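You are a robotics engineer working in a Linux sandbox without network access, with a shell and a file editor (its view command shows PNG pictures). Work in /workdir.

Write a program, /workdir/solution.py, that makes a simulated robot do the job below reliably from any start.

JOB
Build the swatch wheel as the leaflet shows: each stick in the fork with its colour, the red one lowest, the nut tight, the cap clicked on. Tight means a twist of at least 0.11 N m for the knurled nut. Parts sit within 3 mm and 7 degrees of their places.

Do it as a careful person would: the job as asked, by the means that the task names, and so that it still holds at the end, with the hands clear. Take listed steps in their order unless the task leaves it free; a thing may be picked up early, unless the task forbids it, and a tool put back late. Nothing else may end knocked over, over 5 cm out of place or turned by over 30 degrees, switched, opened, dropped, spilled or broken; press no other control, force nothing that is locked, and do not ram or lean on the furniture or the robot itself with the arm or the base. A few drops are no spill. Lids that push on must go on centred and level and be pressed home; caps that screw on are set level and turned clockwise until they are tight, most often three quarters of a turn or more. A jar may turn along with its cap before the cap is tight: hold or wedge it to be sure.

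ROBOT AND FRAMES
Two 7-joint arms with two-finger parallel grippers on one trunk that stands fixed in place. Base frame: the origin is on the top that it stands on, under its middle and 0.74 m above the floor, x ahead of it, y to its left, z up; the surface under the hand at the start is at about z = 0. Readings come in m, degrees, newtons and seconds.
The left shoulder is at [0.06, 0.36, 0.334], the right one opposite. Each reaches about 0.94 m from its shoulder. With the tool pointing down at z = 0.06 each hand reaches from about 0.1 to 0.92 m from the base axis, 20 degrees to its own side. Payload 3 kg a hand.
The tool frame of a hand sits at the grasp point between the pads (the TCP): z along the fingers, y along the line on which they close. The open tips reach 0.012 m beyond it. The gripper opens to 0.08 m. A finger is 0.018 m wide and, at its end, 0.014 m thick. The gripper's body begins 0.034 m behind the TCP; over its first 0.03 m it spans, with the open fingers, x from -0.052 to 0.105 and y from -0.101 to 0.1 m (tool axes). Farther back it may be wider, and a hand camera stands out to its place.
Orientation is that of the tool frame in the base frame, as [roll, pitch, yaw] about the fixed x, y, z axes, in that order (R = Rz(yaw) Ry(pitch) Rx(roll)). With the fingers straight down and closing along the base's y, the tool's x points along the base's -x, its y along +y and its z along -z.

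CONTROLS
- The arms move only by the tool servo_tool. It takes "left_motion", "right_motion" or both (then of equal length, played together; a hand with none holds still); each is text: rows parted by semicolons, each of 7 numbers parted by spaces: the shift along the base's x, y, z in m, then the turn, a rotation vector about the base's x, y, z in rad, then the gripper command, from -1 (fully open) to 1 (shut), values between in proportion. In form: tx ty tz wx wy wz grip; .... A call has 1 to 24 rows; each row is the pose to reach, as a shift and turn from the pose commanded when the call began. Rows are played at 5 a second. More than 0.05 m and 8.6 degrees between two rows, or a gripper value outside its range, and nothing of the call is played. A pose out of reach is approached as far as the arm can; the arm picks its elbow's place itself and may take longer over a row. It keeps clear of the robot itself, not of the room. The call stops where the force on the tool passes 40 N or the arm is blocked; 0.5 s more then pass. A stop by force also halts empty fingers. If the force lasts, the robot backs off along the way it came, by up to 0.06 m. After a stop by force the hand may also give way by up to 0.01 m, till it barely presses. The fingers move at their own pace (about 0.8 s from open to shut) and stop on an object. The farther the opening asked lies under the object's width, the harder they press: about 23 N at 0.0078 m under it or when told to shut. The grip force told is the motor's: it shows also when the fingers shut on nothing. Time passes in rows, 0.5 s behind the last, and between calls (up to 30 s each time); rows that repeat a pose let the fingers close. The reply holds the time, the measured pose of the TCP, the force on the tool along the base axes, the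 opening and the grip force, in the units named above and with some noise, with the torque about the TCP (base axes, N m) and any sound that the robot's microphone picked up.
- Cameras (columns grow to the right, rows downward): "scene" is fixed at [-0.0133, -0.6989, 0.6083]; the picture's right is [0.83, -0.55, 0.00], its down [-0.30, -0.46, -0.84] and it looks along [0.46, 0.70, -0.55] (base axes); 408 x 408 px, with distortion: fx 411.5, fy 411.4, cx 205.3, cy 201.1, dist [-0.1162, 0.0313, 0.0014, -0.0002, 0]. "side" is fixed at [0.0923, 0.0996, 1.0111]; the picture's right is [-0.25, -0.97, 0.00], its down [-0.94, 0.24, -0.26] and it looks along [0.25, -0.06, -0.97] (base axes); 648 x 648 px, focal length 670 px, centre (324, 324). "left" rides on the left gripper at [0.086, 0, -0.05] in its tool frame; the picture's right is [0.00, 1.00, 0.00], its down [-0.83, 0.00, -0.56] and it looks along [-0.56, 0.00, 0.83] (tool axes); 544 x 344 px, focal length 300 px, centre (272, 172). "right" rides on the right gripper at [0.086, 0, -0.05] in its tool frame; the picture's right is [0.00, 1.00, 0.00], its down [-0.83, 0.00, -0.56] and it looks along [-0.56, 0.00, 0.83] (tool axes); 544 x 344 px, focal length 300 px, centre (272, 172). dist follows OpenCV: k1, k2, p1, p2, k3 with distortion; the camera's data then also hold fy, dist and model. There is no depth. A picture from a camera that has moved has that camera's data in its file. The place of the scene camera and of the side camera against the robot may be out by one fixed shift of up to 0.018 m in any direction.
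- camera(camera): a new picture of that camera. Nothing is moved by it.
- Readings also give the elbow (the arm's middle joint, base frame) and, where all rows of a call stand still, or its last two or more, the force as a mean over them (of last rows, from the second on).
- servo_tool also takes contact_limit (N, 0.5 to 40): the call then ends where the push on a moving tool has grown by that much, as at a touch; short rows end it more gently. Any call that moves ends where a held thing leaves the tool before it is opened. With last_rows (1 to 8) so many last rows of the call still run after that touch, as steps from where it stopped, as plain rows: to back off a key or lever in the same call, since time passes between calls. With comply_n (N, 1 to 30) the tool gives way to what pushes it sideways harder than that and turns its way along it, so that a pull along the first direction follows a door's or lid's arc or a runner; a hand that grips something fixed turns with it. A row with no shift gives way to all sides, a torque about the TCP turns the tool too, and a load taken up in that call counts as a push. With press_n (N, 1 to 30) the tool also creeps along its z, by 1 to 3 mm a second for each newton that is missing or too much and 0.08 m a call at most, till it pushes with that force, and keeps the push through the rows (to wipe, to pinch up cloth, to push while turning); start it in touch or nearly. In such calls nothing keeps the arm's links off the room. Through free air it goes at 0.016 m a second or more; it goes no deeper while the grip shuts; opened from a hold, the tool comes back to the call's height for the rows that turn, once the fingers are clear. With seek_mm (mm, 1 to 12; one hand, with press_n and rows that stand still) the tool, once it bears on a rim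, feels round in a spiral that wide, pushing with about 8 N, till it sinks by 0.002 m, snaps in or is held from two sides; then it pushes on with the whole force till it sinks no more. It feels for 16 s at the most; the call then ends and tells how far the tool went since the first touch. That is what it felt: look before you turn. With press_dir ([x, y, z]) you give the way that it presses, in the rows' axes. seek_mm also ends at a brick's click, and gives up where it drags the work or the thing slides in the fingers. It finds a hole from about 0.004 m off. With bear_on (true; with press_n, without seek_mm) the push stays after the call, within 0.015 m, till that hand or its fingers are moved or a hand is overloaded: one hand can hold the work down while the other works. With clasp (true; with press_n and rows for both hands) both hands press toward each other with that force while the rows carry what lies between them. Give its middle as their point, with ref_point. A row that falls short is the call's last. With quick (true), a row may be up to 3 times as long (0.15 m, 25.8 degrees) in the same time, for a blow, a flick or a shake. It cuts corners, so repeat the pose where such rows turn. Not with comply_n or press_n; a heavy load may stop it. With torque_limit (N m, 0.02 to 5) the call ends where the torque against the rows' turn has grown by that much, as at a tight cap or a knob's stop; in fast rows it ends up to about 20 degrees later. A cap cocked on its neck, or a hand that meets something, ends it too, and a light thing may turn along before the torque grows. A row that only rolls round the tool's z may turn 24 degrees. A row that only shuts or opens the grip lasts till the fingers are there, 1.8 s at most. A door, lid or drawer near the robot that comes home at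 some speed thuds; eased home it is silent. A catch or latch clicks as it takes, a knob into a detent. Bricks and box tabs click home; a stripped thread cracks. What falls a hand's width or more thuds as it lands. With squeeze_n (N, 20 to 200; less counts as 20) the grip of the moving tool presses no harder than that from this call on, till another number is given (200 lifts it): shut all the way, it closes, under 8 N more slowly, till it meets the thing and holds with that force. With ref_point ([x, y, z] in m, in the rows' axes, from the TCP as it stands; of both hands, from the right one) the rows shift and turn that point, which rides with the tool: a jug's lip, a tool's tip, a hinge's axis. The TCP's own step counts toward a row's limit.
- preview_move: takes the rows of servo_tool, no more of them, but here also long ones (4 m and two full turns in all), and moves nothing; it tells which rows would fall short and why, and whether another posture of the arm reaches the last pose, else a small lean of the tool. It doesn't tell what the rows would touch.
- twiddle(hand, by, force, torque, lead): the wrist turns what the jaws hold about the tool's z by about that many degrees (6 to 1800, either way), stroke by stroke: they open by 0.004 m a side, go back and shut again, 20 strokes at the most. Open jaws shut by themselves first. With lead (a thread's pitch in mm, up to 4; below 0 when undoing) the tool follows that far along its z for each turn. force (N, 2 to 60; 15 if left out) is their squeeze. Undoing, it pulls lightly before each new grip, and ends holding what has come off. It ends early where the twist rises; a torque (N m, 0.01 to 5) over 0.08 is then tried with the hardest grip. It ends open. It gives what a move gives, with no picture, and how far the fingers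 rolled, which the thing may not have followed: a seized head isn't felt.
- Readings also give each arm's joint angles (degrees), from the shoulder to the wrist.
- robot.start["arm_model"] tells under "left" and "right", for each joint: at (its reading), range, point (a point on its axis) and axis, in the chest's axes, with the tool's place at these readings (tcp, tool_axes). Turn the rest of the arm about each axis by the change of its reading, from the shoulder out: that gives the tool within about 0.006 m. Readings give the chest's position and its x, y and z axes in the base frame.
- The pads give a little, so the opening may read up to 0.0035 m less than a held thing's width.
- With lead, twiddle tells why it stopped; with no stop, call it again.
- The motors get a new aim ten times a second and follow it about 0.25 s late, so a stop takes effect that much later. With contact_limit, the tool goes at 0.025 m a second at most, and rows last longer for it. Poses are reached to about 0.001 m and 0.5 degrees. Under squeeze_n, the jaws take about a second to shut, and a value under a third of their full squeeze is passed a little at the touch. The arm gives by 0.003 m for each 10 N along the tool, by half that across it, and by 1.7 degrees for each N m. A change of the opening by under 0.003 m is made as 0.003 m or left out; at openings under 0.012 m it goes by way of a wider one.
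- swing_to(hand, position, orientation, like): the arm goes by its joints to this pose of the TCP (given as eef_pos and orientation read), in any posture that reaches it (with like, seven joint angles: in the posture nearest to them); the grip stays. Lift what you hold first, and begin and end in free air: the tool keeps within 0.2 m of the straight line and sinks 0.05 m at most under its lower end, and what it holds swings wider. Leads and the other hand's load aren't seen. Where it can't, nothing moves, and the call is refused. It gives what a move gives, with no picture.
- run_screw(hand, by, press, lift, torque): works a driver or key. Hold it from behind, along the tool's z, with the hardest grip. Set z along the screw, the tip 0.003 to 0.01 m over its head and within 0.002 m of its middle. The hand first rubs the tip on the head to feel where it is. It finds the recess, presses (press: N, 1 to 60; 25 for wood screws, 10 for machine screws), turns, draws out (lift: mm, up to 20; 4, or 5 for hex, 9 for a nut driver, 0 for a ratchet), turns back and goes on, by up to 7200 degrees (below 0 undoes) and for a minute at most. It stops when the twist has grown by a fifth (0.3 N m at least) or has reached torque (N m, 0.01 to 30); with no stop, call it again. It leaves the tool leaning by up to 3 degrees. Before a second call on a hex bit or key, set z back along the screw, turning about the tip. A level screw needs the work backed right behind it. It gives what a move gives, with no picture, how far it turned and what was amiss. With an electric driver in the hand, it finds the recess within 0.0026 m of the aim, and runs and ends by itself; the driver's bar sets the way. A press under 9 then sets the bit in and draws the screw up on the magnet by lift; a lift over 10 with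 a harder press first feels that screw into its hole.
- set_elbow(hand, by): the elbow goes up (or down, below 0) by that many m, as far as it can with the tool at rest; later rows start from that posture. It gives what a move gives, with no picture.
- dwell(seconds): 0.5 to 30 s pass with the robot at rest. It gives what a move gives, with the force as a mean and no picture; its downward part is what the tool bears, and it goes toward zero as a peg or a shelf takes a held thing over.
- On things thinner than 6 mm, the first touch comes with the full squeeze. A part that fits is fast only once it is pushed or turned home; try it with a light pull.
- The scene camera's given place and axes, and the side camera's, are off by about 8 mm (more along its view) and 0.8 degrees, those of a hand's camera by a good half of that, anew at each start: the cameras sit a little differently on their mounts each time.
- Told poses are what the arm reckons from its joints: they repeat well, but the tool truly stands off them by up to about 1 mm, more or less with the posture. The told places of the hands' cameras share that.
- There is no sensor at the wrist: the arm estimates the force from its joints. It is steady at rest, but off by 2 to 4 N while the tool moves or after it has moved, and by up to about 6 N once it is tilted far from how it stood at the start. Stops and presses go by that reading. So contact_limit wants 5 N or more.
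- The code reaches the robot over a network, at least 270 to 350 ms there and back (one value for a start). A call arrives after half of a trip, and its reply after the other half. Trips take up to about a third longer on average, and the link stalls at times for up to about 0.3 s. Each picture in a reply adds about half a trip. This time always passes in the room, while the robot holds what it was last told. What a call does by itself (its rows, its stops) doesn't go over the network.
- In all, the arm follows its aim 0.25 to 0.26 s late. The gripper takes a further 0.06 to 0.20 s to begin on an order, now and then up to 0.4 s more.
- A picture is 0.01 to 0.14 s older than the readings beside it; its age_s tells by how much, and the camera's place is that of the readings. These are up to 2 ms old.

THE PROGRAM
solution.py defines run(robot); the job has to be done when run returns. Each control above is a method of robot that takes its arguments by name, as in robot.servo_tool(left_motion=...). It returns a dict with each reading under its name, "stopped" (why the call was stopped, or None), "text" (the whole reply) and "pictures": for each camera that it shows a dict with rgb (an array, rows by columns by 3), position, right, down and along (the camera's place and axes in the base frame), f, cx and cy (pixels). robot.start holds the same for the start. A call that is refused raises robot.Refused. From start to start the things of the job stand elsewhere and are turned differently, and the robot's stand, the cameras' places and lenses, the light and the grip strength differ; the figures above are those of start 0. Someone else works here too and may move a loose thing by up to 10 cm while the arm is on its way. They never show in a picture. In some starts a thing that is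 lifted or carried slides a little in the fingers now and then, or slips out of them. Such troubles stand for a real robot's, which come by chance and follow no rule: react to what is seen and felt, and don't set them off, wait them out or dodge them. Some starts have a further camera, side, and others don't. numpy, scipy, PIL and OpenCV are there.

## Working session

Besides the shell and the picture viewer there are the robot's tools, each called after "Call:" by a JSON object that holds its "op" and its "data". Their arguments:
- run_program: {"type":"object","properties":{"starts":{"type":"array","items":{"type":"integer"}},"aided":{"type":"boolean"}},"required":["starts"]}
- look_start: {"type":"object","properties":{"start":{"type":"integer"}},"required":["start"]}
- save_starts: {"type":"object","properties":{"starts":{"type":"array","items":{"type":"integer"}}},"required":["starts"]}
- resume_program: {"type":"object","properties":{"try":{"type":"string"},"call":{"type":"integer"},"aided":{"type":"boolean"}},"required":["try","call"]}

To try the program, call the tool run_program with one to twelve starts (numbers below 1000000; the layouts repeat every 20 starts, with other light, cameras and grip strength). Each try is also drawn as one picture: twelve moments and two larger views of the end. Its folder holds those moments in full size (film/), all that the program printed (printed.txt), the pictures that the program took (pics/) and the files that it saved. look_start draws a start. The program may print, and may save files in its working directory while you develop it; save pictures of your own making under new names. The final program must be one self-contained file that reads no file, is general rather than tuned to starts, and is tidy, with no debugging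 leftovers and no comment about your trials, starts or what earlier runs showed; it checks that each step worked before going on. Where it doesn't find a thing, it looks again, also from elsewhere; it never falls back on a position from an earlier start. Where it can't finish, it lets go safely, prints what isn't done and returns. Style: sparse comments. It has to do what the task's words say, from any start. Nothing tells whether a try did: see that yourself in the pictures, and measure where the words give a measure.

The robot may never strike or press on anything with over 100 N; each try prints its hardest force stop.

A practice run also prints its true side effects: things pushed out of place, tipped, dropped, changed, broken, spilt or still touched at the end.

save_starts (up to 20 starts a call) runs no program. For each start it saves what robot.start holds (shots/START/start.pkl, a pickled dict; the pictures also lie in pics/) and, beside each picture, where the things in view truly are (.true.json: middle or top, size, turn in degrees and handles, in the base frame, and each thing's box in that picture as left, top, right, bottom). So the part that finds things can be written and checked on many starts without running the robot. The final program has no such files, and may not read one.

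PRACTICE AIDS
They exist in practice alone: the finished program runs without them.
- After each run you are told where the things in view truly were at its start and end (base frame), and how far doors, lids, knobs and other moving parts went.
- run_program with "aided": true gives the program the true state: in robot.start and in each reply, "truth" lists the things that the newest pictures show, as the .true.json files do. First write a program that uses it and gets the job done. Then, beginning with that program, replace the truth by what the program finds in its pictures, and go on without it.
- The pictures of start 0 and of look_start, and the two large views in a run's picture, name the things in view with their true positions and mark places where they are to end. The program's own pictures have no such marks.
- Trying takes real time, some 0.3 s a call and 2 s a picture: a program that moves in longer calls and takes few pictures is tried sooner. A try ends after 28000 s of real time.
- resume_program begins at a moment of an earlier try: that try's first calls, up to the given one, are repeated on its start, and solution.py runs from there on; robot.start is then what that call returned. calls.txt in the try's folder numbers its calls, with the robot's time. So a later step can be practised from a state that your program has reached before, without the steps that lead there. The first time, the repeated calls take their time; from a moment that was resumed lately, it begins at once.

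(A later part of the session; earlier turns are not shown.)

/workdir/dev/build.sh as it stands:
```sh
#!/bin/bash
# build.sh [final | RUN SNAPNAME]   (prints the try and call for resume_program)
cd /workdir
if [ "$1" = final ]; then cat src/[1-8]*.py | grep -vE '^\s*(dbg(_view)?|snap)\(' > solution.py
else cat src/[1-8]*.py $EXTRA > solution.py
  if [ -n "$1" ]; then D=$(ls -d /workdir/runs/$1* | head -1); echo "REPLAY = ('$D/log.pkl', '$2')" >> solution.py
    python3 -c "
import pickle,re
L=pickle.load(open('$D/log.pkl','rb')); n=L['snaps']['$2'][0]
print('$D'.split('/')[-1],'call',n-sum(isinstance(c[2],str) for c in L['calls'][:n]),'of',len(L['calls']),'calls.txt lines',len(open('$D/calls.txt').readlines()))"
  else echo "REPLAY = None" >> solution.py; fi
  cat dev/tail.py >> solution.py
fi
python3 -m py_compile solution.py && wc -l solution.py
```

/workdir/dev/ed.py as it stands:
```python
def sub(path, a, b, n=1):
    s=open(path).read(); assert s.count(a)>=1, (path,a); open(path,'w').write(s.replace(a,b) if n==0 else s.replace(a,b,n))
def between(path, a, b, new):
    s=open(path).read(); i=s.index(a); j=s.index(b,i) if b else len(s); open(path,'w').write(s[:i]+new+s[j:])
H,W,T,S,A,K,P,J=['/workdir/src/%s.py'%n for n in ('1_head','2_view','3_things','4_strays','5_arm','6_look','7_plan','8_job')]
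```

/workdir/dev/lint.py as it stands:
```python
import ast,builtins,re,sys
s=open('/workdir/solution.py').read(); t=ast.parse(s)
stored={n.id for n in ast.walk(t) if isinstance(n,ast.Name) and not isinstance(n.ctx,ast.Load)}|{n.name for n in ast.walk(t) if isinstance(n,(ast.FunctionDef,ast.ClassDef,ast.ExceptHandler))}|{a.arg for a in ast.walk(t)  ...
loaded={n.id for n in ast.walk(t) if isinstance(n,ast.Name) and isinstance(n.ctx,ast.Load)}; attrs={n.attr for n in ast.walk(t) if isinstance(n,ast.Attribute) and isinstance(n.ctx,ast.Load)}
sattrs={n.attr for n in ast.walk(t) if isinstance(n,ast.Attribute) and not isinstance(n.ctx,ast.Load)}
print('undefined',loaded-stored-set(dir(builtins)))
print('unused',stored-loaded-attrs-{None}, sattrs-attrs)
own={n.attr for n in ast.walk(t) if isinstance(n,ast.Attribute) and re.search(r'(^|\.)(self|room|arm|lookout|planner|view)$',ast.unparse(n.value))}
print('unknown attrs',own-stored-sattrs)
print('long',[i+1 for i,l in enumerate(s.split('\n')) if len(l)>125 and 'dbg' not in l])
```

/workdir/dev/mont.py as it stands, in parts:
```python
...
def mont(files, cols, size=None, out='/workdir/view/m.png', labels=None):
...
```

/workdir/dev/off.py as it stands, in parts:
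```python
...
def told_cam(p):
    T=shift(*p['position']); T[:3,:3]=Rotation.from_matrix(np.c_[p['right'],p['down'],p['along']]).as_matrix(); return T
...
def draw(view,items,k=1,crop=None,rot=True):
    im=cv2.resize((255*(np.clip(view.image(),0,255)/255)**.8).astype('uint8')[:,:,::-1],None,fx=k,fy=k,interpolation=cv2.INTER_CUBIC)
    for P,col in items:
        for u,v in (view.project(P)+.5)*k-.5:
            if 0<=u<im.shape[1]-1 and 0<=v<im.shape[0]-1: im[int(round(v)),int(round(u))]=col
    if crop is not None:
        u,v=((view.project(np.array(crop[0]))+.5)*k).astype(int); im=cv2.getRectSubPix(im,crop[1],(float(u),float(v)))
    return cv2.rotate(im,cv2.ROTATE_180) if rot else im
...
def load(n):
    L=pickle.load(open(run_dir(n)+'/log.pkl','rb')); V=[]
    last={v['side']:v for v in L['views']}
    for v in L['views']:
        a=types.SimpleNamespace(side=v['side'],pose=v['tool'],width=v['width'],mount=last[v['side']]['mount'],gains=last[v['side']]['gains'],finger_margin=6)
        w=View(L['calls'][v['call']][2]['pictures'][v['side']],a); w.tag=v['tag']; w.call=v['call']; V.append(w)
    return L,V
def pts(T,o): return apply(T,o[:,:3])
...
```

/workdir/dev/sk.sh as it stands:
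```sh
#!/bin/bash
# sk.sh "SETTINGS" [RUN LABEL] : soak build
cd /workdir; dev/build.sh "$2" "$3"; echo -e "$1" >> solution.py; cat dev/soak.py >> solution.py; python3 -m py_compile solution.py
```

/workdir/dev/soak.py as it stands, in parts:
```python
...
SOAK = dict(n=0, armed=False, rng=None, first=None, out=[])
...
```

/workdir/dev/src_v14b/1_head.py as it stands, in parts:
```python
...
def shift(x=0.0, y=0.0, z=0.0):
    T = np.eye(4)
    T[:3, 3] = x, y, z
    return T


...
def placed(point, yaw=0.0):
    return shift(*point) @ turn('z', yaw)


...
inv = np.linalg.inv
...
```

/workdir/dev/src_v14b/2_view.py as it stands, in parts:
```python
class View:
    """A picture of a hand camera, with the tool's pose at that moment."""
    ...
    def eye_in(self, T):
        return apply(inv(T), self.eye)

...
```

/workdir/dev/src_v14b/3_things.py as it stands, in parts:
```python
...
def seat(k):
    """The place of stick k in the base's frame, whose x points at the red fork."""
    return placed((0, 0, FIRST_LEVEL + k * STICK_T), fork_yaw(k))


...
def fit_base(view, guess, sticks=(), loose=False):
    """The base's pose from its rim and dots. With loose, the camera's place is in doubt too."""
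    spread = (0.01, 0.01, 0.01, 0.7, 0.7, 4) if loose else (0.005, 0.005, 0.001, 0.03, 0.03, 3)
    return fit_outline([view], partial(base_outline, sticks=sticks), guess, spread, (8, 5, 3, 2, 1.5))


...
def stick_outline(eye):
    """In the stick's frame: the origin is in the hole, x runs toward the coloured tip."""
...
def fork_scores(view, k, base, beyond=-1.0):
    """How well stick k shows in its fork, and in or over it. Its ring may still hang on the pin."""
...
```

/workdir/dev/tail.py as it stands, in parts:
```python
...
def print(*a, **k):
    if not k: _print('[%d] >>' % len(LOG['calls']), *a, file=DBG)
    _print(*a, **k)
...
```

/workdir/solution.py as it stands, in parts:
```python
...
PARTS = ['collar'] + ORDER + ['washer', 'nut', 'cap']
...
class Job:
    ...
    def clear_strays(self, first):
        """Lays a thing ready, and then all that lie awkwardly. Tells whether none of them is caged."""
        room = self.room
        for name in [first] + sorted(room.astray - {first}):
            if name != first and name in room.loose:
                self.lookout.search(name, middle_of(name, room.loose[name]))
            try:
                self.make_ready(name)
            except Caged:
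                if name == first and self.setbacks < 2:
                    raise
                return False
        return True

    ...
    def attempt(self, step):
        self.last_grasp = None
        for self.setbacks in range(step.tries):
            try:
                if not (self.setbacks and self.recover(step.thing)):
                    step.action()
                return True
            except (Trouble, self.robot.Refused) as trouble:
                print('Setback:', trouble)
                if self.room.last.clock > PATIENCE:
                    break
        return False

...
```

Call:
{"op": "run_program", "data": {"starts": [260,261,262,263,264,265,266,267,268,269]}}

```text
start 260: the program ran to its end; ended at 1286 s after 620 calls; force stops 0; side effects: none; picture: runs/074_start260/film.png
truly, at the start (base frame, m): hub collar middle [0.475, 0.249, 0.006], turned -8.0 degrees; red display stick middle [0.335, 0.25, 0.018], turned 20.0 degrees; orange display stick middle [0.39, -0.196, 0.018], turned -2.0 degrees; yellow display stick middle [0.301, 0.34, 0.018], turned 20.0 degrees; green display stick middle [0.357, 0.19, 0.018], turned 20.0 degrees; teal display stick middle [0.387, -0.26, 0.018], turned -2.0 degrees; blue display stick middle [0.324, 0.28, 0.018], turned 20.0 degrees; purple display stick middle [0.392, -0.164, 0.018], turned -2.0 degrees; pink display stick middle [0.385, -0.324, 0.018], turned -2.0 degrees; white display stick middle [0.346, 0.22, 0.018], turned 20.0 degrees; beige display stick middle [0.389, -0.228, 0.018], turned -2.0 degrees; brown display stick middle [0.313, 0.31, 0.018], turned 20.0 degrees; grey display stick middle [0.368, 0.16, 0.018], turned 20.0 degrees; black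 display stick middle [0.386, -0.292, 0.018], turned -2.0 degrees; hub washer middle [0.139, 0.234, 0.004], turned 62.0 degrees; knurled nut middle [0.35, -0.38, 0.006], turned -147.0 degrees
truly, at the end (base frame, m): hub collar middle [0.318, 0.001, 0.018], turned -11.0 degrees; red display stick middle [0.263, 0.0, 0.026], turned -180.0 degrees; orange display stick middle [0.269, 0.026, 0.028], turned 152.0 degrees; yellow display stick middle [0.287, 0.046, 0.03], turned 125.0 degrees; green display stick middle [0.311, 0.055, 0.032], turned 97.0 degrees; teal display stick middle [0.338, 0.052, 0.034], turned 69.0 degrees; blue display stick middle [0.36, 0.038, 0.037], turned 42.0 degrees; purple display stick middle [0.372, 0.014, 0.039], turned 14.0 degrees; pink display stick middle [0.372, -0.013, 0.041], turned -14.0 degrees; white display stick middle [0.36, -0.036, 0.043], turned -41.0 degrees; beige display stick middle [0.338, -0.052, 0.045], turned -69.0 degrees; brown display stick middle [0.311, -0.055, 0.047], turned -97.0 degrees; grey display stick middle [0.287, -0.046, 0.049], turned -124.0 degrees; black display stick middle [0.269, -0.025, 0.051], turned -152.0 degrees; hub washer middle [0.318, 0.001, 0.053], turned -157.0 degrees; knurled nut middle [0.318, 0.0, 0.065], turned -67.0 degrees
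The swatch wheel is built.

start 261: the program ran to its end; ended at 1291 s after 610 calls; force stops 0; side effects: none; picture: runs/074_start261/film.png
truly, at the start (base frame, m): hub collar middle [0.236, -0.119, 0.006], turned 27.0 degrees; red display stick middle [0.463, 0.165, 0.018], turned 22.0 degrees; orange display stick middle [0.343, -0.275, 0.018], turned 18.0 degrees; yellow display stick middle [0.427, 0.254, 0.018], turned 22.0 degrees; green display stick middle [0.487, 0.106, 0.018], turned 22.0 degrees; teal display stick middle [0.363, -0.336, 0.018], turned 18.0 degrees; blue display stick middle [0.451, 0.194, 0.018], turned 22.0 degrees; purple display stick middle [0.333, -0.245, 0.018], turned 18.0 degrees; pink display stick middle [0.383, -0.397, 0.018], turned 18.0 degrees; white display stick middle [0.475, 0.135, 0.018], turned 22.0 degrees; beige display stick middle [0.353, -0.306, 0.018], turned 18.0 degrees; brown display stick middle [0.439, 0.224, 0.018], turned 22.0 degrees; grey display stick middle [0.499, 0.076, 0.018], turned 22.0 degrees; black display stick middle [0.373, -0.367, 0.018], turned 18.0 degrees; hub washer middle [0.176, -0.021, 0.004], turned -4.0 degrees; knurled nut middle [0.222, -0.423, 0.006], turned -29.0 degrees
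truly, at the end (base frame, m): hub collar middle [0.369, -0.1, 0.018], turned 23.0 degrees; red display stick middle [0.314, -0.101, 0.026], turned -179.0 degrees; orange display stick middle [0.32, -0.074, 0.028], turned 152.0 degrees; yellow display stick middle [0.338, -0.055, 0.03], turned 125.0 degrees; green display stick middle [0.363, -0.045, 0.032], turned 97.0 degrees; teal display stick middle [0.389, -0.048, 0.034], turned 69.0 degrees; blue display stick middle [0.41, -0.063, 0.037], turned 42.0 degrees; purple display stick middle [0.422, -0.087, 0.039], turned 14.0 degrees; pink display stick middle [0.423, -0.113, 0.041], turned -14.0 degrees; white display stick middle [0.411, -0.137, 0.043], turned -42.0 degrees; beige display stick middle [0.389, -0.152, 0.045], turned -69.0 degrees; brown display stick middle [0.362, -0.155, 0.047], turned -97.0 degrees; grey display stick middle [0.338, -0.146, 0.049], turned -124.0 degrees; black display stick middle [0.32, -0.126, 0.051], turned -152.0 degrees; hub washer middle [0.369, -0.1, 0.053], turned -144.0 degrees; knurled nut middle [0.369, -0.1, 0.065], turned 23.0 degrees
The swatch wheel is built.

start 262: the program ran to its end; ended at 1678 s after 764 calls; force stops 0; side effects: none; picture: runs/074_start262/film.png
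truly, at the start (base frame, m): hub collar middle [0.174, 0.031, 0.006], turned -66.0 degrees; red display stick middle [0.465, 0.118, 0.018], turned 12.0 degrees; orange display stick middle [0.333, -0.348, 0.018], turned 5.0 degrees; yellow display stick middle [0.444, 0.211, 0.018], turned 12.0 degrees; green display stick middle [0.479, 0.055, 0.018], turned 12.0 degrees; teal display stick middle [0.338, -0.412, 0.018], turned 5.0 degrees; blue display stick middle [0.458, 0.149, 0.018], turned 12.0 degrees; purple display stick middle [0.331, -0.316, 0.018], turned 5.0 degrees; pink display stick middle [0.343, -0.475, 0.018], turned 5.0 degrees; white display stick middle [0.472, 0.087, 0.018], turned 12.0 degrees; beige display stick middle [0.336, -0.38, 0.018], turned 5.0 degrees; brown display stick middle [0.451, 0.18, 0.018], turned 12.0 degrees; grey display stick middle [0.486, 0.024, 0.018], turned 12.0 degrees; black display stick middle [0.341, -0.443, 0.018], turned 5.0 degrees; hub washer middle [0.194, -0.154, 0.004], turned -155.0 degrees; knurled nut middle [0.266, -0.012, 0.006], turned -91.0 degrees
truly, at the end (base frame, m): hub collar middle [0.319, -0.149, 0.018], turned 66.0 degrees; red display stick middle [0.264, -0.15, 0.026], turned -180.0 degrees; orange display stick middle [0.27, -0.124, 0.028], turned 153.0 degrees; yellow display stick middle [0.288, -0.104, 0.03], turned 124.0 degrees; green display stick middle [0.313, -0.095, 0.032], turned 97.0 degrees; teal display stick middle [0.34, -0.097, 0.034], turned 69.0 degrees; blue display stick middle [0.362, -0.113, 0.037], turned 41.0 degrees; purple display stick middle [0.373, -0.137, 0.039], turned 14.0 degrees; pink display stick middle [0.373, -0.162, 0.041], turned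 -14.0 degrees; white display stick middle [0.361, -0.186, 0.043], turned -42.0 degrees; beige display stick middle [0.339, -0.201, 0.045], turned -69.0 degrees; brown display stick middle [0.313, -0.204, 0.047], turned -97.0 degrees; grey display stick middle [0.288, -0.195, 0.049], turned -124.0 degrees; black display stick middle [0.271, -0.175, 0.051], turned -152.0 degrees; hub washer middle [0.319, -0.149, 0.053], turned 6.0 degrees; knurled nut middle [0.319, -0.149, 0.065], turned -112.0 degrees
Setback: the grey stick is not where it was
The swatch wheel is built.

start 263: the program ran to its end; ended at 1320 s after 619 calls; force stops 0; side effects: none; picture: runs/074_start263/film.png
truly, at the start (base frame, m): hub collar middle [0.25, -0.134, 0.006], turned -179.0 degrees; red display stick middle [0.271, 0.242, 0.018], turned 20.0 degrees; orange display stick middle [0.399, -0.235, 0.018], turned -13.0 degrees; yellow display stick middle [0.238, 0.332, 0.018], turned 20.0 degrees; green display stick middle [0.293, 0.182, 0.018], turned 20.0 degrees; teal display stick middle [0.384, -0.298, 0.018], turned -13.0 degrees; blue display stick middle [0.26, 0.272, 0.018], turned 20.0 degrees; purple display stick middle [0.406, -0.204, 0.018], turned -13.0 degrees; pink display stick middle [0.369, -0.36, 0.018], turned -13.0 degrees; white display stick middle [0.282, 0.212, 0.018], turned 20.0 degrees; beige display stick middle [0.391, -0.266, 0.018], turned -13.0 degrees; brown display stick middle [0.249, 0.302, 0.018], turned 20.0 degrees; grey display stick middle [0.304, 0.152, 0.018], turned 20.0 degrees; black display stick middle [0.376, -0.329, 0.018], turned -13.0 degrees; hub washer middle [0.511, 0.346, 0.004], turned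 82.0 degrees; knurled nut middle [0.332, -0.489, 0.006], turned 78.0 degrees
truly, at the end (base frame, m): hub collar middle [0.37, -0.05, 0.018], turned -179.0 degrees; red display stick middle [0.313, -0.049, 0.026], turned 180.0 degrees; orange display stick middle [0.32, -0.023, 0.028], turned 152.0 degrees; yellow display stick middle [0.338, -0.004, 0.03], turned 125.0 degrees; green display stick middle [0.363, 0.006, 0.032], turned 97.0 degrees; teal display stick middle [0.389, 0.002, 0.034], turned 69.0 degrees; blue display stick middle [0.411, -0.013, 0.037], turned 42.0 degrees; purple display stick middle [0.423, -0.036, 0.039], turned 14.0 degrees; pink display stick middle [0.424, -0.063, 0.041], turned -14.0 degrees; white display stick middle [0.411, -0.086, 0.043], turned -41.0 degrees; beige display stick middle [0.389, -0.102, 0.045], turned -69.0 degrees; brown display stick middle [0.362, -0.105, 0.047], turned -97.0 degrees; grey display stick middle [0.338, -0.096, 0.049], turned -124.0 degrees; black display stick middle [0.321, -0.075, 0.051], turned -152.0 degrees; hub washer middle [0.369, -0.049, 0.053], turned 81.0 degrees; knurled nut middle [0.37, -0.05, 0.065], turned 171.0 degrees
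The swatch wheel is built.

start 264: the program ran to its end; ended at 1205 s after 594 calls; force stops 0; side effects: none; picture: runs/074_start264/film.png
truly, at the start (base frame, m): hub collar middle [0.193, -0.135, 0.006], turned 107.0 degrees; red display stick middle [0.314, 0.179, 0.018], turned -16.0 degrees; orange display stick middle [0.284, -0.282, 0.018], turned 33.0 degrees; yellow display stick middle [0.341, 0.271, 0.018], turned -16.0 degrees; green display stick middle [0.296, 0.117, 0.018], turned -16.0 degrees; teal display stick middle [0.319, -0.336, 0.018], turned 33.0 degrees; blue display stick middle [0.323, 0.209, 0.018], turned -16.0 degrees; purple display stick middle [0.267, -0.256, 0.018], turned 33.0 degrees; pink display stick middle [0.354, -0.39, 0.018], turned 33.0 degrees; white display stick middle [0.305, 0.148, 0.018], turned -16.0 degrees; beige display stick middle [0.302, -0.309, 0.018], turned 33.0 degrees; brown display stick middle [0.332, 0.24, 0.018], turned -16.0 degrees; grey display stick middle [0.287, 0.086, 0.018], turned -16.0 degrees; black display stick middle [0.336, -0.363, 0.018], turned 33.0 degrees; hub washer middle [0.114, -0.025, 0.004], turned -163.0 degrees; knurled nut middle [0.452, -0.068, 0.006], turned 48.0 degrees
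truly, at the end (base frame, m): hub collar middle [0.32, -0.051, 0.018], turned 86.0 degrees; red display stick middle [0.264, -0.051, 0.026], turned 180.0 degrees; orange display stick middle [0.271, -0.025, 0.028], turned 152.0 degrees; yellow display stick middle [0.288, -0.006, 0.03], turned 125.0 degrees; green display stick middle [0.313, 0.003, 0.032], turned 97.0 degrees; teal display stick middle [0.34, 0.0, 0.034], turned 69.0 degrees; blue display stick middle [0.362, -0.015, 0.037], turned 41.0 degrees; purple display stick middle [0.374, -0.038, 0.039], turned 14.0 degrees; pink display stick middle [0.374, -0.065, 0.041], turned -13.0 degrees; white display stick middle [0.362, -0.089, 0.043], turned -41.0 degrees; beige display stick middle [0.34, -0.104, 0.045], turned -69.0 degrees; brown display stick middle [0.314, -0.107, 0.047], turned -97.0 degrees; grey display stick middle [0.288, -0.097, 0.049], turned -124.0 degrees; black display stick middle [0.271, -0.077, 0.051], turned -152.0 degrees; hub washer middle [0.32, -0.051, 0.053], turned 103.0 degrees; knurled nut middle [0.32, -0.051, 0.065], turned 48.0 degrees
The swatch wheel is built.

start 265: the program crashed; ended at 882 s after 462 calls; force stops 0; side effects: none; picture: runs/074_start265/film.png
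truly, at the start (base frame, m): hub collar middle [0.46, -0.089, 0.006], turned 56.0 degrees; red display stick middle [0.334, 0.181, 0.018], turned 24.0 degrees; orange display stick middle [0.245, -0.308, 0.018], turned -4.0 degrees; yellow display stick middle [0.295, 0.268, 0.018], turned 24.0 degrees; green display stick middle [0.359, 0.122, 0.018], turned 24.0 degrees; teal display stick middle [0.24, -0.372, 0.018], turned -4.0 degrees; blue display stick middle [0.321, 0.21, 0.018], turned 24.0 degrees; purple display stick middle [0.247, -0.277, 0.018], turned -4.0 degrees; pink display stick middle [0.236, -0.436, 0.018], turned -4.0 degrees; white display stick middle [0.347, 0.151, 0.018], turned 24.0 degrees; beige display stick middle [0.242, -0.34, 0.018], turned -4.0 degrees; brown display stick middle [0.308, 0.239, 0.018], turned 24.0 degrees; grey display stick middle [0.372, 0.093, 0.018], turned 24.0 degrees; black display stick middle [0.238, -0.404, 0.018], turned -4.0 degrees; hub washer middle [0.165, 0.086, 0.004], turned -136.0 degrees; knurled nut middle [0.392, -0.279, 0.006], turned -94.0 degrees
truly, at the end (base frame, m): hub collar middle [0.321, -0.1, 0.018], turned 57.0 degrees; red display stick middle [0.265, -0.1, 0.026], turned 180.0 degrees; orange display stick middle [0.271, -0.074, 0.028], turned 152.0 degrees; yellow display stick middle [0.289, -0.054, 0.031], turned 124.0 degrees; green display stick middle [0.314, -0.045, 0.033], turned 97.0 degrees; teal display stick middle [0.34, -0.047, 0.035], turned 69.0 degrees; blue display stick middle [0.362, -0.064, 0.037], turned 41.0 degrees; purple display stick middle [0.375, -0.087, 0.039], turned 13.0 degrees; pink display stick middle [0.375, -0.114, 0.041], turned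 -14.0 degrees; white display stick middle [0.362, -0.137, 0.043], turned -41.0 degrees; beige display stick middle [0.339, -0.152, 0.045], turned -70.0 degrees; brown display stick middle [0.314, -0.156, 0.047], turned -96.0 degrees; grey display stick middle [0.288, -0.146, 0.049], turned -125.0 degrees; black display stick middle [0.271, -0.126, 0.051], turned -152.0 degrees; hub washer middle [0.165, 0.086, 0.004], turned -136.0 degrees; knurled nut middle [0.392, -0.279, 0.006], turned -94.0 degrees
Setback: the black stick is not in its place
Traceback (most recent call last):
  File "solution.py", line 2483, in run
    Job(robot).build()
    ~~~~~~~~~~~~~~~~^^
  File "solution.py", line 2470, in build
    if not self.attempt(steps[done]) and steps[done].needed:
           ~~~~~~~~~~~~^^^^^^^^^^^^^
  File "solution.py", line 2444, in attempt
    step.action()
    ~~~~~~~~~~~^^
  File "solution.py", line 2203, in fit
    self.check_wheel(name)
    ~~~~~~~~~~~~~~~~^^^^^^
  File "solution.py", line 2222, in check_wheel
    if (not self.clear_strays(name) or self.lookout.sticks_out() or
            ~~~~~~~~~~~~~~~~~^^^^^^
  File "solution.py", line 2237, in clear_strays
    self.make_ready(name)
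    ~~~~~~~~~~~~~~~^^^^^^
  File "solution.py", line 2142, in make_ready
    self.lookout.search(name, room.base[:3, 3])
    ~~~~~~~~~~~~~~~~~~~^^^^^^^^^^^^^^^^^^^^^^^^
  File "solution.py", line 1542, in search
    for share, T in itertools.chain(self.spot_on_top(name, views), self.spot(name, views)):
                    ~~~~~~~~~~~~~~~^^^^^^^^^^^^^^^^^^^^^^^^^^^^^^^^^^^^^^^^^^^^^^^^^^^^^^^
  File "solution.py", line 1531, in spot
    if score > 50 and (name in PROFILES or self.has_colour(name, near, T)):
                                           ~~~~~~~~~~~~~~~^^^^^^^^^^^^^^^
  File "solution.py", line 1502, in has_colour
    return not gaps or any(g[k] < min(0.45, g[self.room.stack:].min() + 0.05) for g in gaps)
                       ~~~^^^^^^^^^^^^^^^^^^^^^^^^^^^^^^^^^^^^^^^^^^^^^^^^^^^^^^^^^^^^^^^^^^
  File "solution.py", line 1502, in <genexpr>
    return not gaps or any(g[k] < min(0.45, g[self.room.stack:].min() + 0.05) for g in gaps)
                                            ~~~~~~~~~~~~~~~~~~~~~~~^^
ValueError: zero-size array to reduction operation minimum which has no identity

start 266: the program ran to its end; ended at 1111 s after 563 calls; force stops 0; side effects: none; picture: runs/074_start266/film.png
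truly, at the start (base frame, m): hub collar middle [0.249, 0.167, 0.006], turned -23.0 degrees; red display stick middle [0.379, 0.124, 0.018], turned -3.0 degrees; orange display stick middle [0.434, -0.329, 0.018], turned -7.0 degrees; yellow display stick middle [0.384, 0.22, 0.018], turned -3.0 degrees; green display stick middle [0.375, 0.06, 0.018], turned -3.0 degrees; teal display stick middle [0.426, -0.392, 0.018], turned -7.0 degrees; blue display stick middle [0.381, 0.156, 0.018], turned -3.0 degrees; purple display stick middle [0.438, -0.297, 0.018], turned -7.0 degrees; pink display stick middle [0.418, -0.456, 0.018], turned -7.0 degrees; white display stick middle [0.377, 0.092, 0.018], turned -3.0 degrees; beige display stick middle [0.43, -0.36, 0.018], turned -7.0 degrees; brown display stick middle [0.382, 0.188, 0.018], turned -3.0 degrees; grey display stick middle [0.373, 0.028, 0.018], turned -3.0 degrees; black display stick middle [0.422, -0.424, 0.018], turned -7.0 degrees; hub washer middle [0.482, 0.081, 0.004], turned 11.0 degrees; knurled nut middle [0.51, -0.184, 0.006], turned 100.0 degrees
truly, at the end (base frame, m): hub collar middle [0.37, -0.15, 0.018], turned -23.0 degrees; red display stick middle [0.314, -0.15, 0.026], turned 180.0 degrees; orange display stick middle [0.321, -0.124, 0.028], turned 152.0 degrees; yellow display stick middle [0.338, -0.104, 0.03], turned 124.0 degrees; green display stick middle [0.363, -0.095, 0.032], turned 97.0 degrees; teal display stick middle [0.389, -0.098, 0.034], turned 69.0 degrees; blue display stick middle [0.411, -0.114, 0.036], turned 41.0 degrees; purple display stick middle [0.423, -0.137, 0.039], turned 14.0 degrees; pink display stick middle [0.423, -0.163, 0.041], turned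 -14.0 degrees; white display stick middle [0.411, -0.187, 0.043], turned -42.0 degrees; beige display stick middle [0.39, -0.202, 0.045], turned -69.0 degrees; brown display stick middle [0.363, -0.205, 0.047], turned -97.0 degrees; grey display stick middle [0.338, -0.196, 0.049], turned -125.0 degrees; black display stick middle [0.321, -0.176, 0.051], turned -152.0 degrees; hub washer middle [0.37, -0.15, 0.053], turned -149.0 degrees; knurled nut middle [0.37, -0.15, 0.065], turned -171.0 degrees
The swatch wheel is built.

start 267: the program ran to its end; ended at 1492 s after 647 calls; force stops 0; side effects: none; picture: runs/074_start267/film.png
truly, at the start (base frame, m): hub collar middle [0.169, 0.027, 0.006], turned 69.0 degrees; red display stick middle [0.326, 0.165, 0.018], turned -16.0 degrees; orange display stick middle [0.338, -0.36, 0.018], turned 4.0 degrees; yellow display stick middle [0.353, 0.257, 0.018], turned -16.0 degrees; green display stick middle [0.308, 0.103, 0.018], turned -16.0 degrees; teal display stick middle [0.342, -0.424, 0.018], turned 4.0 degrees; blue display stick middle [0.335, 0.196, 0.018], turned -16.0 degrees; purple display stick middle [0.336, -0.328, 0.018], turned 4.0 degrees; pink display stick middle [0.347, -0.488, 0.018], turned 4.0 degrees; white display stick middle [0.317, 0.134, 0.018], turned -16.0 degrees; beige display stick middle [0.34, -0.392, 0.018], turned 4.0 degrees; brown display stick middle [0.344, 0.226, 0.018], turned -16.0 degrees; grey display stick middle [0.299, 0.073, 0.018], turned -16.0 degrees; black display stick middle [0.344, -0.456, 0.018], turned 4.0 degrees; hub washer middle [0.112, -0.038, 0.004], turned 21.0 degrees; knurled nut middle [0.137, -0.214, 0.006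], turned -65.0 degrees
truly, at the end (base frame, m): hub collar middle [0.32, -0.151, 0.018], turned -90.0 degrees; red display stick middle [0.264, -0.151, 0.026], turned 180.0 degrees; orange display stick middle [0.271, -0.124, 0.028], turned 153.0 degrees; yellow display stick middle [0.288, -0.105, 0.03], turned 125.0 degrees; green display stick middle [0.314, -0.095, 0.032], turned 97.0 degrees; teal display stick middle [0.34, -0.098, 0.034], turned 69.0 degrees; blue display stick middle [0.362, -0.113, 0.037], turned 42.0 degrees; purple display stick middle [0.374, -0.137, 0.039], turned 14.0 degrees; pink display stick middle [0.373, -0.164, 0.041], turned -14.0 degrees; white display stick middle [0.361, -0.187, 0.043], turned -41.0 degrees; beige display stick middle [0.34, -0.203, 0.045], turned -69.0 degrees; brown display stick middle [0.313, -0.206, 0.047], turned -97.0 degrees; grey display stick middle [0.288, -0.196, 0.049], turned -124.0 degrees; black display stick middle [0.271, -0.177, 0.051], turned -152.0 degrees; hub washer middle [0.32, -0.15, 0.053], turned 176.0 degrees; knurled nut middle [0.32, -0.15, 0.065], turned -143.0 degrees
The swatch wheel is built.

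start 268: the program ran to its end; ended at 1485 s after 693 calls; force stops 0; side effects: none; picture: runs/074_start268/film.png
truly, at the start (base frame, m): hub collar middle [0.171, 0.263, 0.006], turned -121.0 degrees; red display stick middle [0.336, 0.183, 0.018], turned 14.0 degrees; orange display stick middle [0.441, -0.264, 0.018], turned 29.0 degrees; yellow display stick middle [0.314, 0.276, 0.018], turned 14.0 degrees; green display stick middle [0.352, 0.121, 0.018], turned 14.0 degrees; teal display stick middle [0.473, -0.32, 0.018], turned 29.0 degrees; blue display stick middle [0.329, 0.214, 0.018], turned 14.0 degrees; purple display stick middle [0.426, -0.236, 0.018], turned 29.0 degrees; pink display stick middle [0.504, -0.376, 0.018], turned 29.0 degrees; white display stick middle [0.344, 0.152, 0.018], turned 14.0 degrees; beige display stick middle [0.457, -0.292, 0.018], turned 29.0 degrees; brown display stick middle [0.321, 0.245, 0.018], turned 14.0 degrees; grey display stick middle [0.359, 0.09, 0.018], turned 14.0 degrees; black display stick middle [0.488, -0.348, 0.018], turned 29.0 degrees; hub washer middle [0.455, 0.395, 0.004], turned -67.0 degrees; knurled nut middle [0.12, -0.241, 0.006], turned 142.0 degrees
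truly, at the end (base frame, m): hub collar middle [0.368, -0.05, 0.018], turned -95.0 degrees; red display stick middle [0.313, -0.049, 0.026], turned 180.0 degrees; orange display stick middle [0.319, -0.024, 0.028], turned 152.0 degrees; yellow display stick middle [0.337, -0.004, 0.03], turned 125.0 degrees; green display stick middle [0.362, 0.005, 0.032], turned 97.0 degrees; teal display stick middle [0.388, 0.002, 0.034], turned 70.0 degrees; blue display stick middle [0.409, -0.013, 0.037], turned 42.0 degrees; purple display stick middle [0.422, -0.036, 0.039], turned 14.0 degrees; pink display stick middle [0.422, -0.063, 0.041], turned -14.0 degrees; white display stick middle [0.41, -0.087, 0.043], turned -41.0 degrees; beige display stick middle [0.388, -0.102, 0.045], turned -69.0 degrees; brown display stick middle [0.362, -0.105, 0.047], turned -97.0 degrees; grey display stick middle [0.337, -0.095, 0.049], turned -124.0 degrees; black display stick middle [0.319, -0.076, 0.051], turned -152.0 degrees; hub washer middle [0.368, -0.05, 0.053], turned -66.0 degrees; knurled nut middle [0.368, -0.05, 0.065], turned 55.0 degrees
Setback: the collar is not where it was
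The swatch wheel is built.

start 269: the program crashed; ended at 958 s after 524 calls; force stops 0; side effects: none; picture: runs/074_start269/film.png
truly, at the start (base frame, m): hub collar middle [0.274, 0.086, 0.006], turned 69.0 degrees; red display stick middle [0.415, 0.181, 0.018], turned 13.0 degrees; orange display stick middle [0.3, -0.264, 0.018], turned -1.0 degrees; yellow display stick middle [0.394, 0.274, 0.018], turned 13.0 degrees; green display stick middle [0.43, 0.118, 0.018], turned 13.0 degrees; teal display stick middle [0.299, -0.328, 0.018], turned -1.0 degrees; blue display stick middle [0.408, 0.212, 0.018], turned 13.0 degrees; purple display stick middle [0.301, -0.232, 0.018], turned -1.0 degrees; pink display stick middle [0.298, -0.392, 0.018], turned -1.0 degrees; white display stick middle [0.422, 0.15, 0.018], turned 13.0 degrees; beige display stick middle [0.3, -0.296, 0.018], turned -1.0 degrees; brown display stick middle [0.401, 0.243, 0.018], turned 13.0 degrees; grey display stick middle [0.437, 0.087, 0.018], turned 13.0 degrees; black display stick middle [0.298, -0.36, 0.018], turned -1.0 degrees; hub washer middle [0.292, 0.195, 0.004], turned -16.0 degrees; knurled nut middle [0.48, -0.27, 0.006], turned 149.0 degrees
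truly, at the end (base frame, m): hub collar middle [0.32, -0.1, 0.018], turned 68.0 degrees; red display stick middle [0.264, -0.101, 0.026], turned -180.0 degrees; orange display stick middle [0.27, -0.073, 0.028], turned 152.0 degrees; yellow display stick middle [0.288, -0.054, 0.031], turned 125.0 degrees; green display stick middle [0.313, -0.045, 0.033], turned 97.0 degrees; teal display stick middle [0.34, -0.047, 0.035], turned 69.0 degrees; blue display stick middle [0.362, -0.063, 0.037], turned 42.0 degrees; purple display stick middle [0.374, -0.087, 0.039], turned 14.0 degrees; pink display stick middle [0.374, -0.114, 0.041], turned -14.0 degrees; white display stick middle [0.362, -0.137, 0.043], turned -42.0 degrees; beige display stick middle [0.34, -0.152, 0.045], turned -69.0 degrees; brown display stick middle [0.313, -0.155, 0.047], turned -97.0 degrees; grey display stick middle [0.288, -0.146, 0.049], turned -125.0 degrees; black display stick middle [0.271, -0.125, 0.051], turned -153.0 degrees; hub washer middle [0.292, 0.195, 0.004], turned -16.0 degrees; knurled nut middle [0.48, -0.27, 0.006], turned 149.0 degrees
Setback: the black stick is not in its place
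Traceback (most recent call last):
  File "solution.py", line 2483, in run
    Job(robot).build()
    ~~~~~~~~~~~~~~~~^^
  File "solution.py", line 2470, in build
    if not self.attempt(steps[done]) and steps[done].needed:
           ~~~~~~~~~~~~^^^^^^^^^^^^^
  File "solution.py", line 2444, in attempt
    step.action()
    ~~~~~~~~~~~^^
  File "solution.py", line 2203, in fit
    self.check_wheel(name)
    ~~~~~~~~~~~~~~~~^^^^^^
  File "solution.py", line 2222, in check_wheel
    if (not self.clear_strays(name) or self.lookout.sticks_out() or
            ~~~~~~~~~~~~~~~~~^^^^^^
  File "solution.py", line 2237, in clear_strays
    self.make_ready(name)
    ~~~~~~~~~~~~~~~^^^^^^
  File "solution.py", line 2142, in make_ready
    self.lookout.search(name, room.base[:3, 3])
    ~~~~~~~~~~~~~~~~~~~^^^^^^^^^^^^^^^^^^^^^^^^
  File "solution.py", line 1542, in search
    for share, T in itertools.chain(self.spot_on_top(name, views), self.spot(name, views)):
                    ~~~~~~~~~~~~~~~^^^^^^^^^^^^^^^^^^^^^^^^^^^^^^^^^^^^^^^^^^^^^^^^^^^^^^^
  File "solution.py", line 1531, in spot
    if score > 50 and (name in PROFILES or self.has_colour(name, near, T)):
                                           ~~~~~~~~~~~~~~~^^^^^^^^^^^^^^^
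  File "solution.py", line 1502, in has_colour
    return not gaps or any(g[k] < min(0.45, g[self.room.stack:].min() + 0.05) for g in gaps)
                       ~~~^^^^^^^^^^^^^^^^^^^^^^^^^^^^^^^^^^^^^^^^^^^^^^^^^^^^^^^^^^^^^^^^^^
  File "solution.py", line 1502, in <genexpr>
    return not gaps or any(g[k] < min(0.45, g[self.room.stack:].min() + 0.05) for g in gaps)
                                            ~~~~~~~~~~~~~~~~~~~~~~~^^
ValueError: zero-size array to reduction operation minimum which has no identity
```

```bash
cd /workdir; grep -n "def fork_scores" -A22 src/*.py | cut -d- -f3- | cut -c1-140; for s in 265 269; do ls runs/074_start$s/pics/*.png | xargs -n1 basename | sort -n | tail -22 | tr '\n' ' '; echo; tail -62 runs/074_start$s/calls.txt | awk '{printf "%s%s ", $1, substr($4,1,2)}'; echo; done
```

```text
    """How well stick k shows in its fork, and in or over it. Its ring may still hang on the pin."""
    place = base @ seat(k)
    lifts = grid(np.arange(0, 0.04, 0.0015), np.arange(0, 0.016, 0.0015), (-1.4, -0.7, 0, 0.7, 1.4))
    poses = [place @ placed((0, 0, ring), yaw) @ spin((0, (ring - fork) / FORK_R, 0)) for ring, fork, yaw in lifts]
    outline = stick_outline(view.eye_in(place))
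    scores = outline_scores(view, outline[outline[:, 0] > beyond], poses)
    dbg('seated', lifts[scores.argmax()] * [1e3, 1e3, 1], scores[lifts[:, 1] < 0.005].max(), scores.max()) if beyond < 0 else 0
    return scores[lifts[:, 1] < 0.005].max(), scores.max()


def is_seated(stick, k, base):
    """Whether a stick at this pose has its ring on the pin and lies in fork k."""
    ring, shaft = apply(inv(base @ seat(k)) @ stick, [(0, 0, 0), (FORK_R, 0, 0)])
    return length(ring[:2]) < 0.003 and abs(shaft[1]) < 0.003 and abs(shaft[2]) < 0.004


def find_leaflet(views, base):
    """The middle of the leaflet's lower edge, with x pointing to its back."""
    across, back = np.arange(-0.55, 0.55, 0.004), np.arange(0.08, 0.4, 0.002)
    best = 0.12, None
    for yaw in range(-36, 37):
        frame = placed(base[:3, 3], yaw)
423_left.png 427_left.png 433_right.png 436_right.png 446_right.png 448_right.png 451_right.png 455_right.png 463_left.png 466_left.png 469_left.png 472_left.png 476_left.png 480_left.png 484_left.png 488_left.png 491_left.png 494_left.png 498_left.png 501_left.png 505_left.png 509_left.png 
401se 402ca 403se 404ca 405se 406se 407ca 408se 409se 410se 411ca 412sw 413sw 414sw 415sw 416sw 417se 418ca 419sw 420se 421ca 422sw 423se 424ca 425sw 426se 427ca 428sw 429se 430ca 431se 432sw 433se 434ca 435se 436sw 437se 438ca 439se 440sw 441se 442ca 443sw 444se 445ca 446sw 447se 448ca 449sw 450se 451ca 452sw 453se 454ca 455se 456sw 457se 458ca 459se 460sw 461se 462ca 
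498_left.png 502_left.png 508_right.png 510_right.png 518_right.png 520_right.png 523_right.png 527_right.png 533_left.png 536_left.png 539_left.png 543_left.png 546_left.png 549_left.png 552_left.png 555_left.png 558_left.png 562_left.png 565_left.png 568_left.png 571_left.png 574_left.png 
463ca 464se 465se 466se 467se 468sw 469se 470ca 471se 472ca 473se 474se 475ca 476se 477se 478se 479ca 480sw 481sw 482sw 483sw 484se 485ca 486sw 487se 488ca 489sw 490se 491ca 492sw 493se 494ca 495sw 496se 497ca 498sw 499se 500ca 501sw 502se 503ca 504sw 505se 506ca 507sw 508se 509ca 510sw 511se 512ca 513sw 514se 515ca 516sw 517se 518ca 519sw 520se 521ca 522sw 523se 524ca 
```

```bash
cd /workdir/dev; cat > w4.py <<'E'
from off import *
import json,os
def view_of(f):
    p=json.load(open(f[:-4]+'.json')); p['rgb']=cv2.imread(f)[:,:,::-1]
    cam=told_cam(p); mount=shift(.086,0,-.05); mount[:3,:3]=np.c_[(0,1,0),(-.829,0,-.559),(-.559,0,.829)]
    a=types.SimpleNamespace(mount=mount,pose=cam@inv(mount),width=.017,gains=np.ones(3,'float32'),finger_margin=12)
    return View(p,a)
if __name__=='__main__':
    tiles=[];labels=[]
    for run,n,hub in (('074_start265','455',(.321,-.1)),('074_start269','527',(.32,-.1))):
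        v=view_of('/workdir/runs/%s/pics/%s_right.png'%(run,n)); seats=[seat(k) for k in range(13)]
        b,s=max((fit_base(v,placed((hub[0]+dx,hub[1]+dy,0),180),seats,True) for dx in(-.008,-.004,0,.004,.008) for dy in(-.008,-.004,0,.004,.008)),key=lambda r:r[1])
        print(run,s,[np.round(fork_scores(v,k,b),2).tolist() for k in (12,11,10,0)])
        T=b@seat(12); tiles+= [draw(v,[]),draw(v,[(pts(T,stick_outline(v.eye_in(T))),(0,255,0))])]; labels+=[run,'']
    mont(tiles,2,None,'/workdir/view/a.png',labels)
E
OMP_NUM_THREADS=1 timeout 300 python3 w4.py; grep -n "def outline_scores" -A16 ../src/2_view.py | cut -c1-150; grep -n "def fork_scores" ../src/*.py; grep -c 'black stick is not in its place' ../runs/0{52,54,55,61,67,73,74}*/printed.txt | grep -v ':0'
```

```text
074_start265 0.80579382971921 [[0.63, 0.63], [0.44, 0.44], [0.68, 0.68], [0.43, 0.43]]
074_start269 0.9601103978194379 [[0.62, 0.62], [0.42, 0.42], [0.57, 0.57], [0.47, 0.47]]
127:def outline_scores(view, outline, poses, blur=0.8):
128-    """How well the picture shows the outline at each of these poses, from 0 to 1."""
129-    image, clear = view.image(blur), view.open_area()
130-    normal = image_edges(view, poses[len(poses) // 2], outline)[1] * (0.6 + blur)
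131-    poses = np.asarray(poses)
132-    uv = view.project(np.einsum('nij,mj->nmi', poses[:, :3, :3], outline[:, :3]) + poses[:, None, :3, 3])
133-    step = np.log((sample(image, uv - normal) + 25) / (sample(image, uv + normal) + 25))
134-    return (np.tanh(contrast(step, outline[:, 6]) / 0.2) * sample(clear, uv)).mean(1)
135-
136-
137-def find_edges(view, T, outline, reach):
138-    """The rows of an outline that are in sight, their normals, the edge's place along these, and how clear it is."""
139-    uv, normal = image_edges(view, T, outline)
140-    seen = view.shows(apply(T, outline[:, :3]), uv)
141-    outline, uv, normal, image = outline[seen], uv[seen], normal[seen], view.image(0.6)
142-    steps = np.arange(-reach - 1, reach + 1.1, 0.5)
143-    spots = uv[:, None] + steps[:, None] * normal[:, None]
../src/3_things.py:335:def fork_scores(view, k, base, beyond=-1.0):
../runs/074_start265/printed.txt:1
../runs/074_start269/printed.txt:1
```

View /workdir/view/a.png

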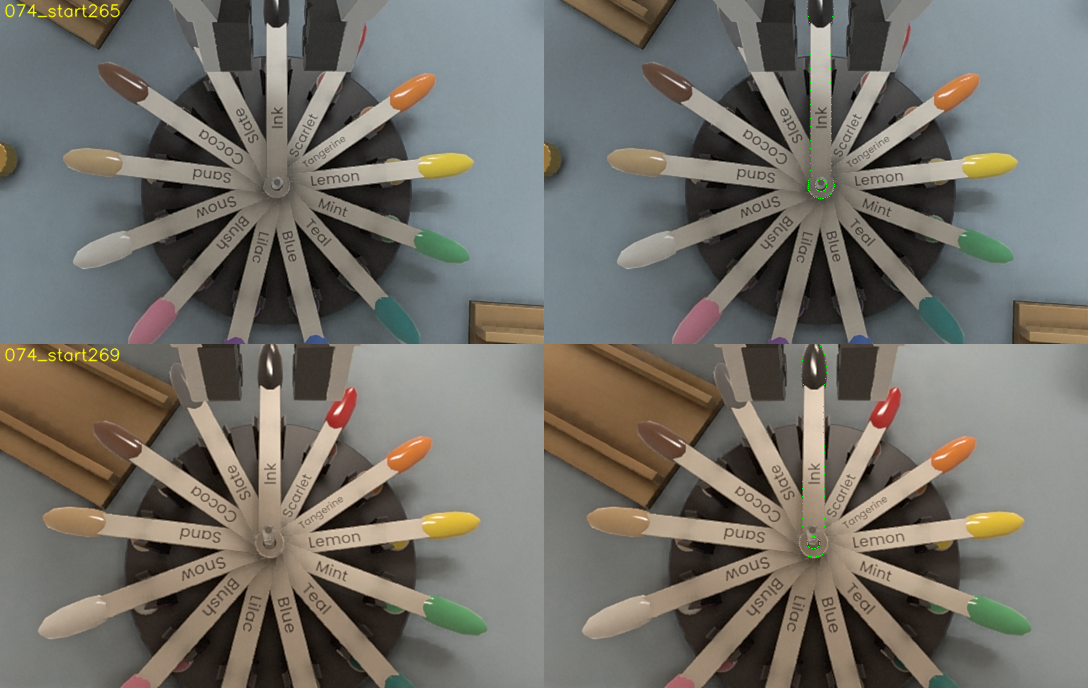

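```bash
cd /workdir; diff dev/src_v13a/2_view.py src/2_view.py; diff dev/src_v13a/3_things.py src/3_things.py; grep -n "def open_area" -A22 src/2_view.py | cut -c1-150; for f in runs/06[3-6]*/dbg.txt; do awk '/==== STEP/{s=$4} /seated/{print s, $(NF-1), $NF}' $f; done | awk '{n[$1]++; if($2<0.62&&$2>0.4) c[$1]=c[$1]" "$2} END{for(k in n) print k,n[k],c[k]}' | cut -c1-200
```

```text
41:    def open_area(self):
42-        """1 where the fingers are not in the way."""
43-        mask = np.ones(self.rgb.shape[:2], np.float32)
44-        w = self.width / 2
45-        for side in (-1, 1):
46-            corners = np.vstack([grid((-0.0105, 0.0105), (w - 0.0005, w + 0.016), [0.013]),
47-                                 grid((-0.012, 0.012), (w - 0.0005, w + 0.034), [-0.035])])
48-            uv = self.project(apply(self.tool, corners * [1, side, 1]))
49-            hull = cv2.convexHull(uv.round().astype(np.int32))
50-            cv2.fillConvexPoly(mask, hull, 0)
51-            cv2.polylines(mask, [hull], True, 0, self.arm.finger_margin)
52-        mask[:3] = mask[-3:] = mask[:, :3] = mask[:, -3:] = 0
53-        return mask
54-
55-    def colours(self, points, blur=0.0):
56-        """The colours at these points, and whether they are in sight."""
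57-        uv = self.project(points)
58-        return sample(self.image(blur), uv), self.shows(points, uv)
59-
60-    def shows(self, points, uv):
61-        return (sample(self.open_area(), uv) > 0.5) & (points[..., 2] > sample(self.cover, uv) - 0.003)
62-
63-    def plan(self, z, cell):
orange 20 
brown 15  0.5765
purple 18  0.6096
red 17 
grey 21  0.5956
yellow 18 
drop3 15 
beige 20  0.5482
white 17  0.5046
pink 19 
drop4 20 
drop5 17 
drop6 15 
drop7 6 
drop8 5  0.6022
drop9 3 
black 19  0.6121 0.585 0.6114 0.6135 0.5927
0.9438 1 
blue 24 
teal 18 
green 21 
```

```bash
cd /workdir; python3 - <<'E'
import sys; sys.path.insert(0,'dev')
from ed import *
sub(J,'''        """Lays a thing ready, and then all that lie awkwardly. Tells whether none of them is caged."""
        room = self.room
        for name in [first] + sorted(room.astray - {first}):
''','''        """Lays a thing ready, and then the later ones that lie awkwardly. Tells whether none of them is caged."""
        room = self.room
        later = [name for name in PARTS[PARTS.index(first) + 1:] if name in room.astray and self.setbacks < 4]
        for name in [first] + later:
''')
sub(J,"""            except (Trouble, self.robot.Refused) as trouble:
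                print('Setback:', trouble)
""","""            except (Trouble, self.robot.Refused, ValueError, LookupError) as trouble:
                print('Setback:', trouble)
""")
open('dev/soak.py','a').write('''_in_place = Job.is_in_place
def is_in_place(self, name, view):
    if name in globals().get('ALARMS', ()) and name not in SOAK.setdefault('alarmed', []):
        SOAK['alarmed'].append(name); return False
    return _in_place(self, name, view)
Job.is_in_place = is_in_place
''')
E
dev/build.sh final; python3 dev/lint.py; cp solution.py dev/final_v15.py; rm -rf dev/src_v15; cp -r src dev/src_v15
dev/sk.sh "FIRSTS=['black','washer','grey','nut']; QUOTA=dict(grey=1,black=1,washer=1,nut=1,cap=2); MOST=5; TRIES=8; WALL=2400; CALLS=1700; ALARMS=('beige','black','washer')"
```

```text
2484 solution.py
undefined set()
unused {'__init__', '_'} set()
unknown attrs set()
long []
2599 solution.py
```

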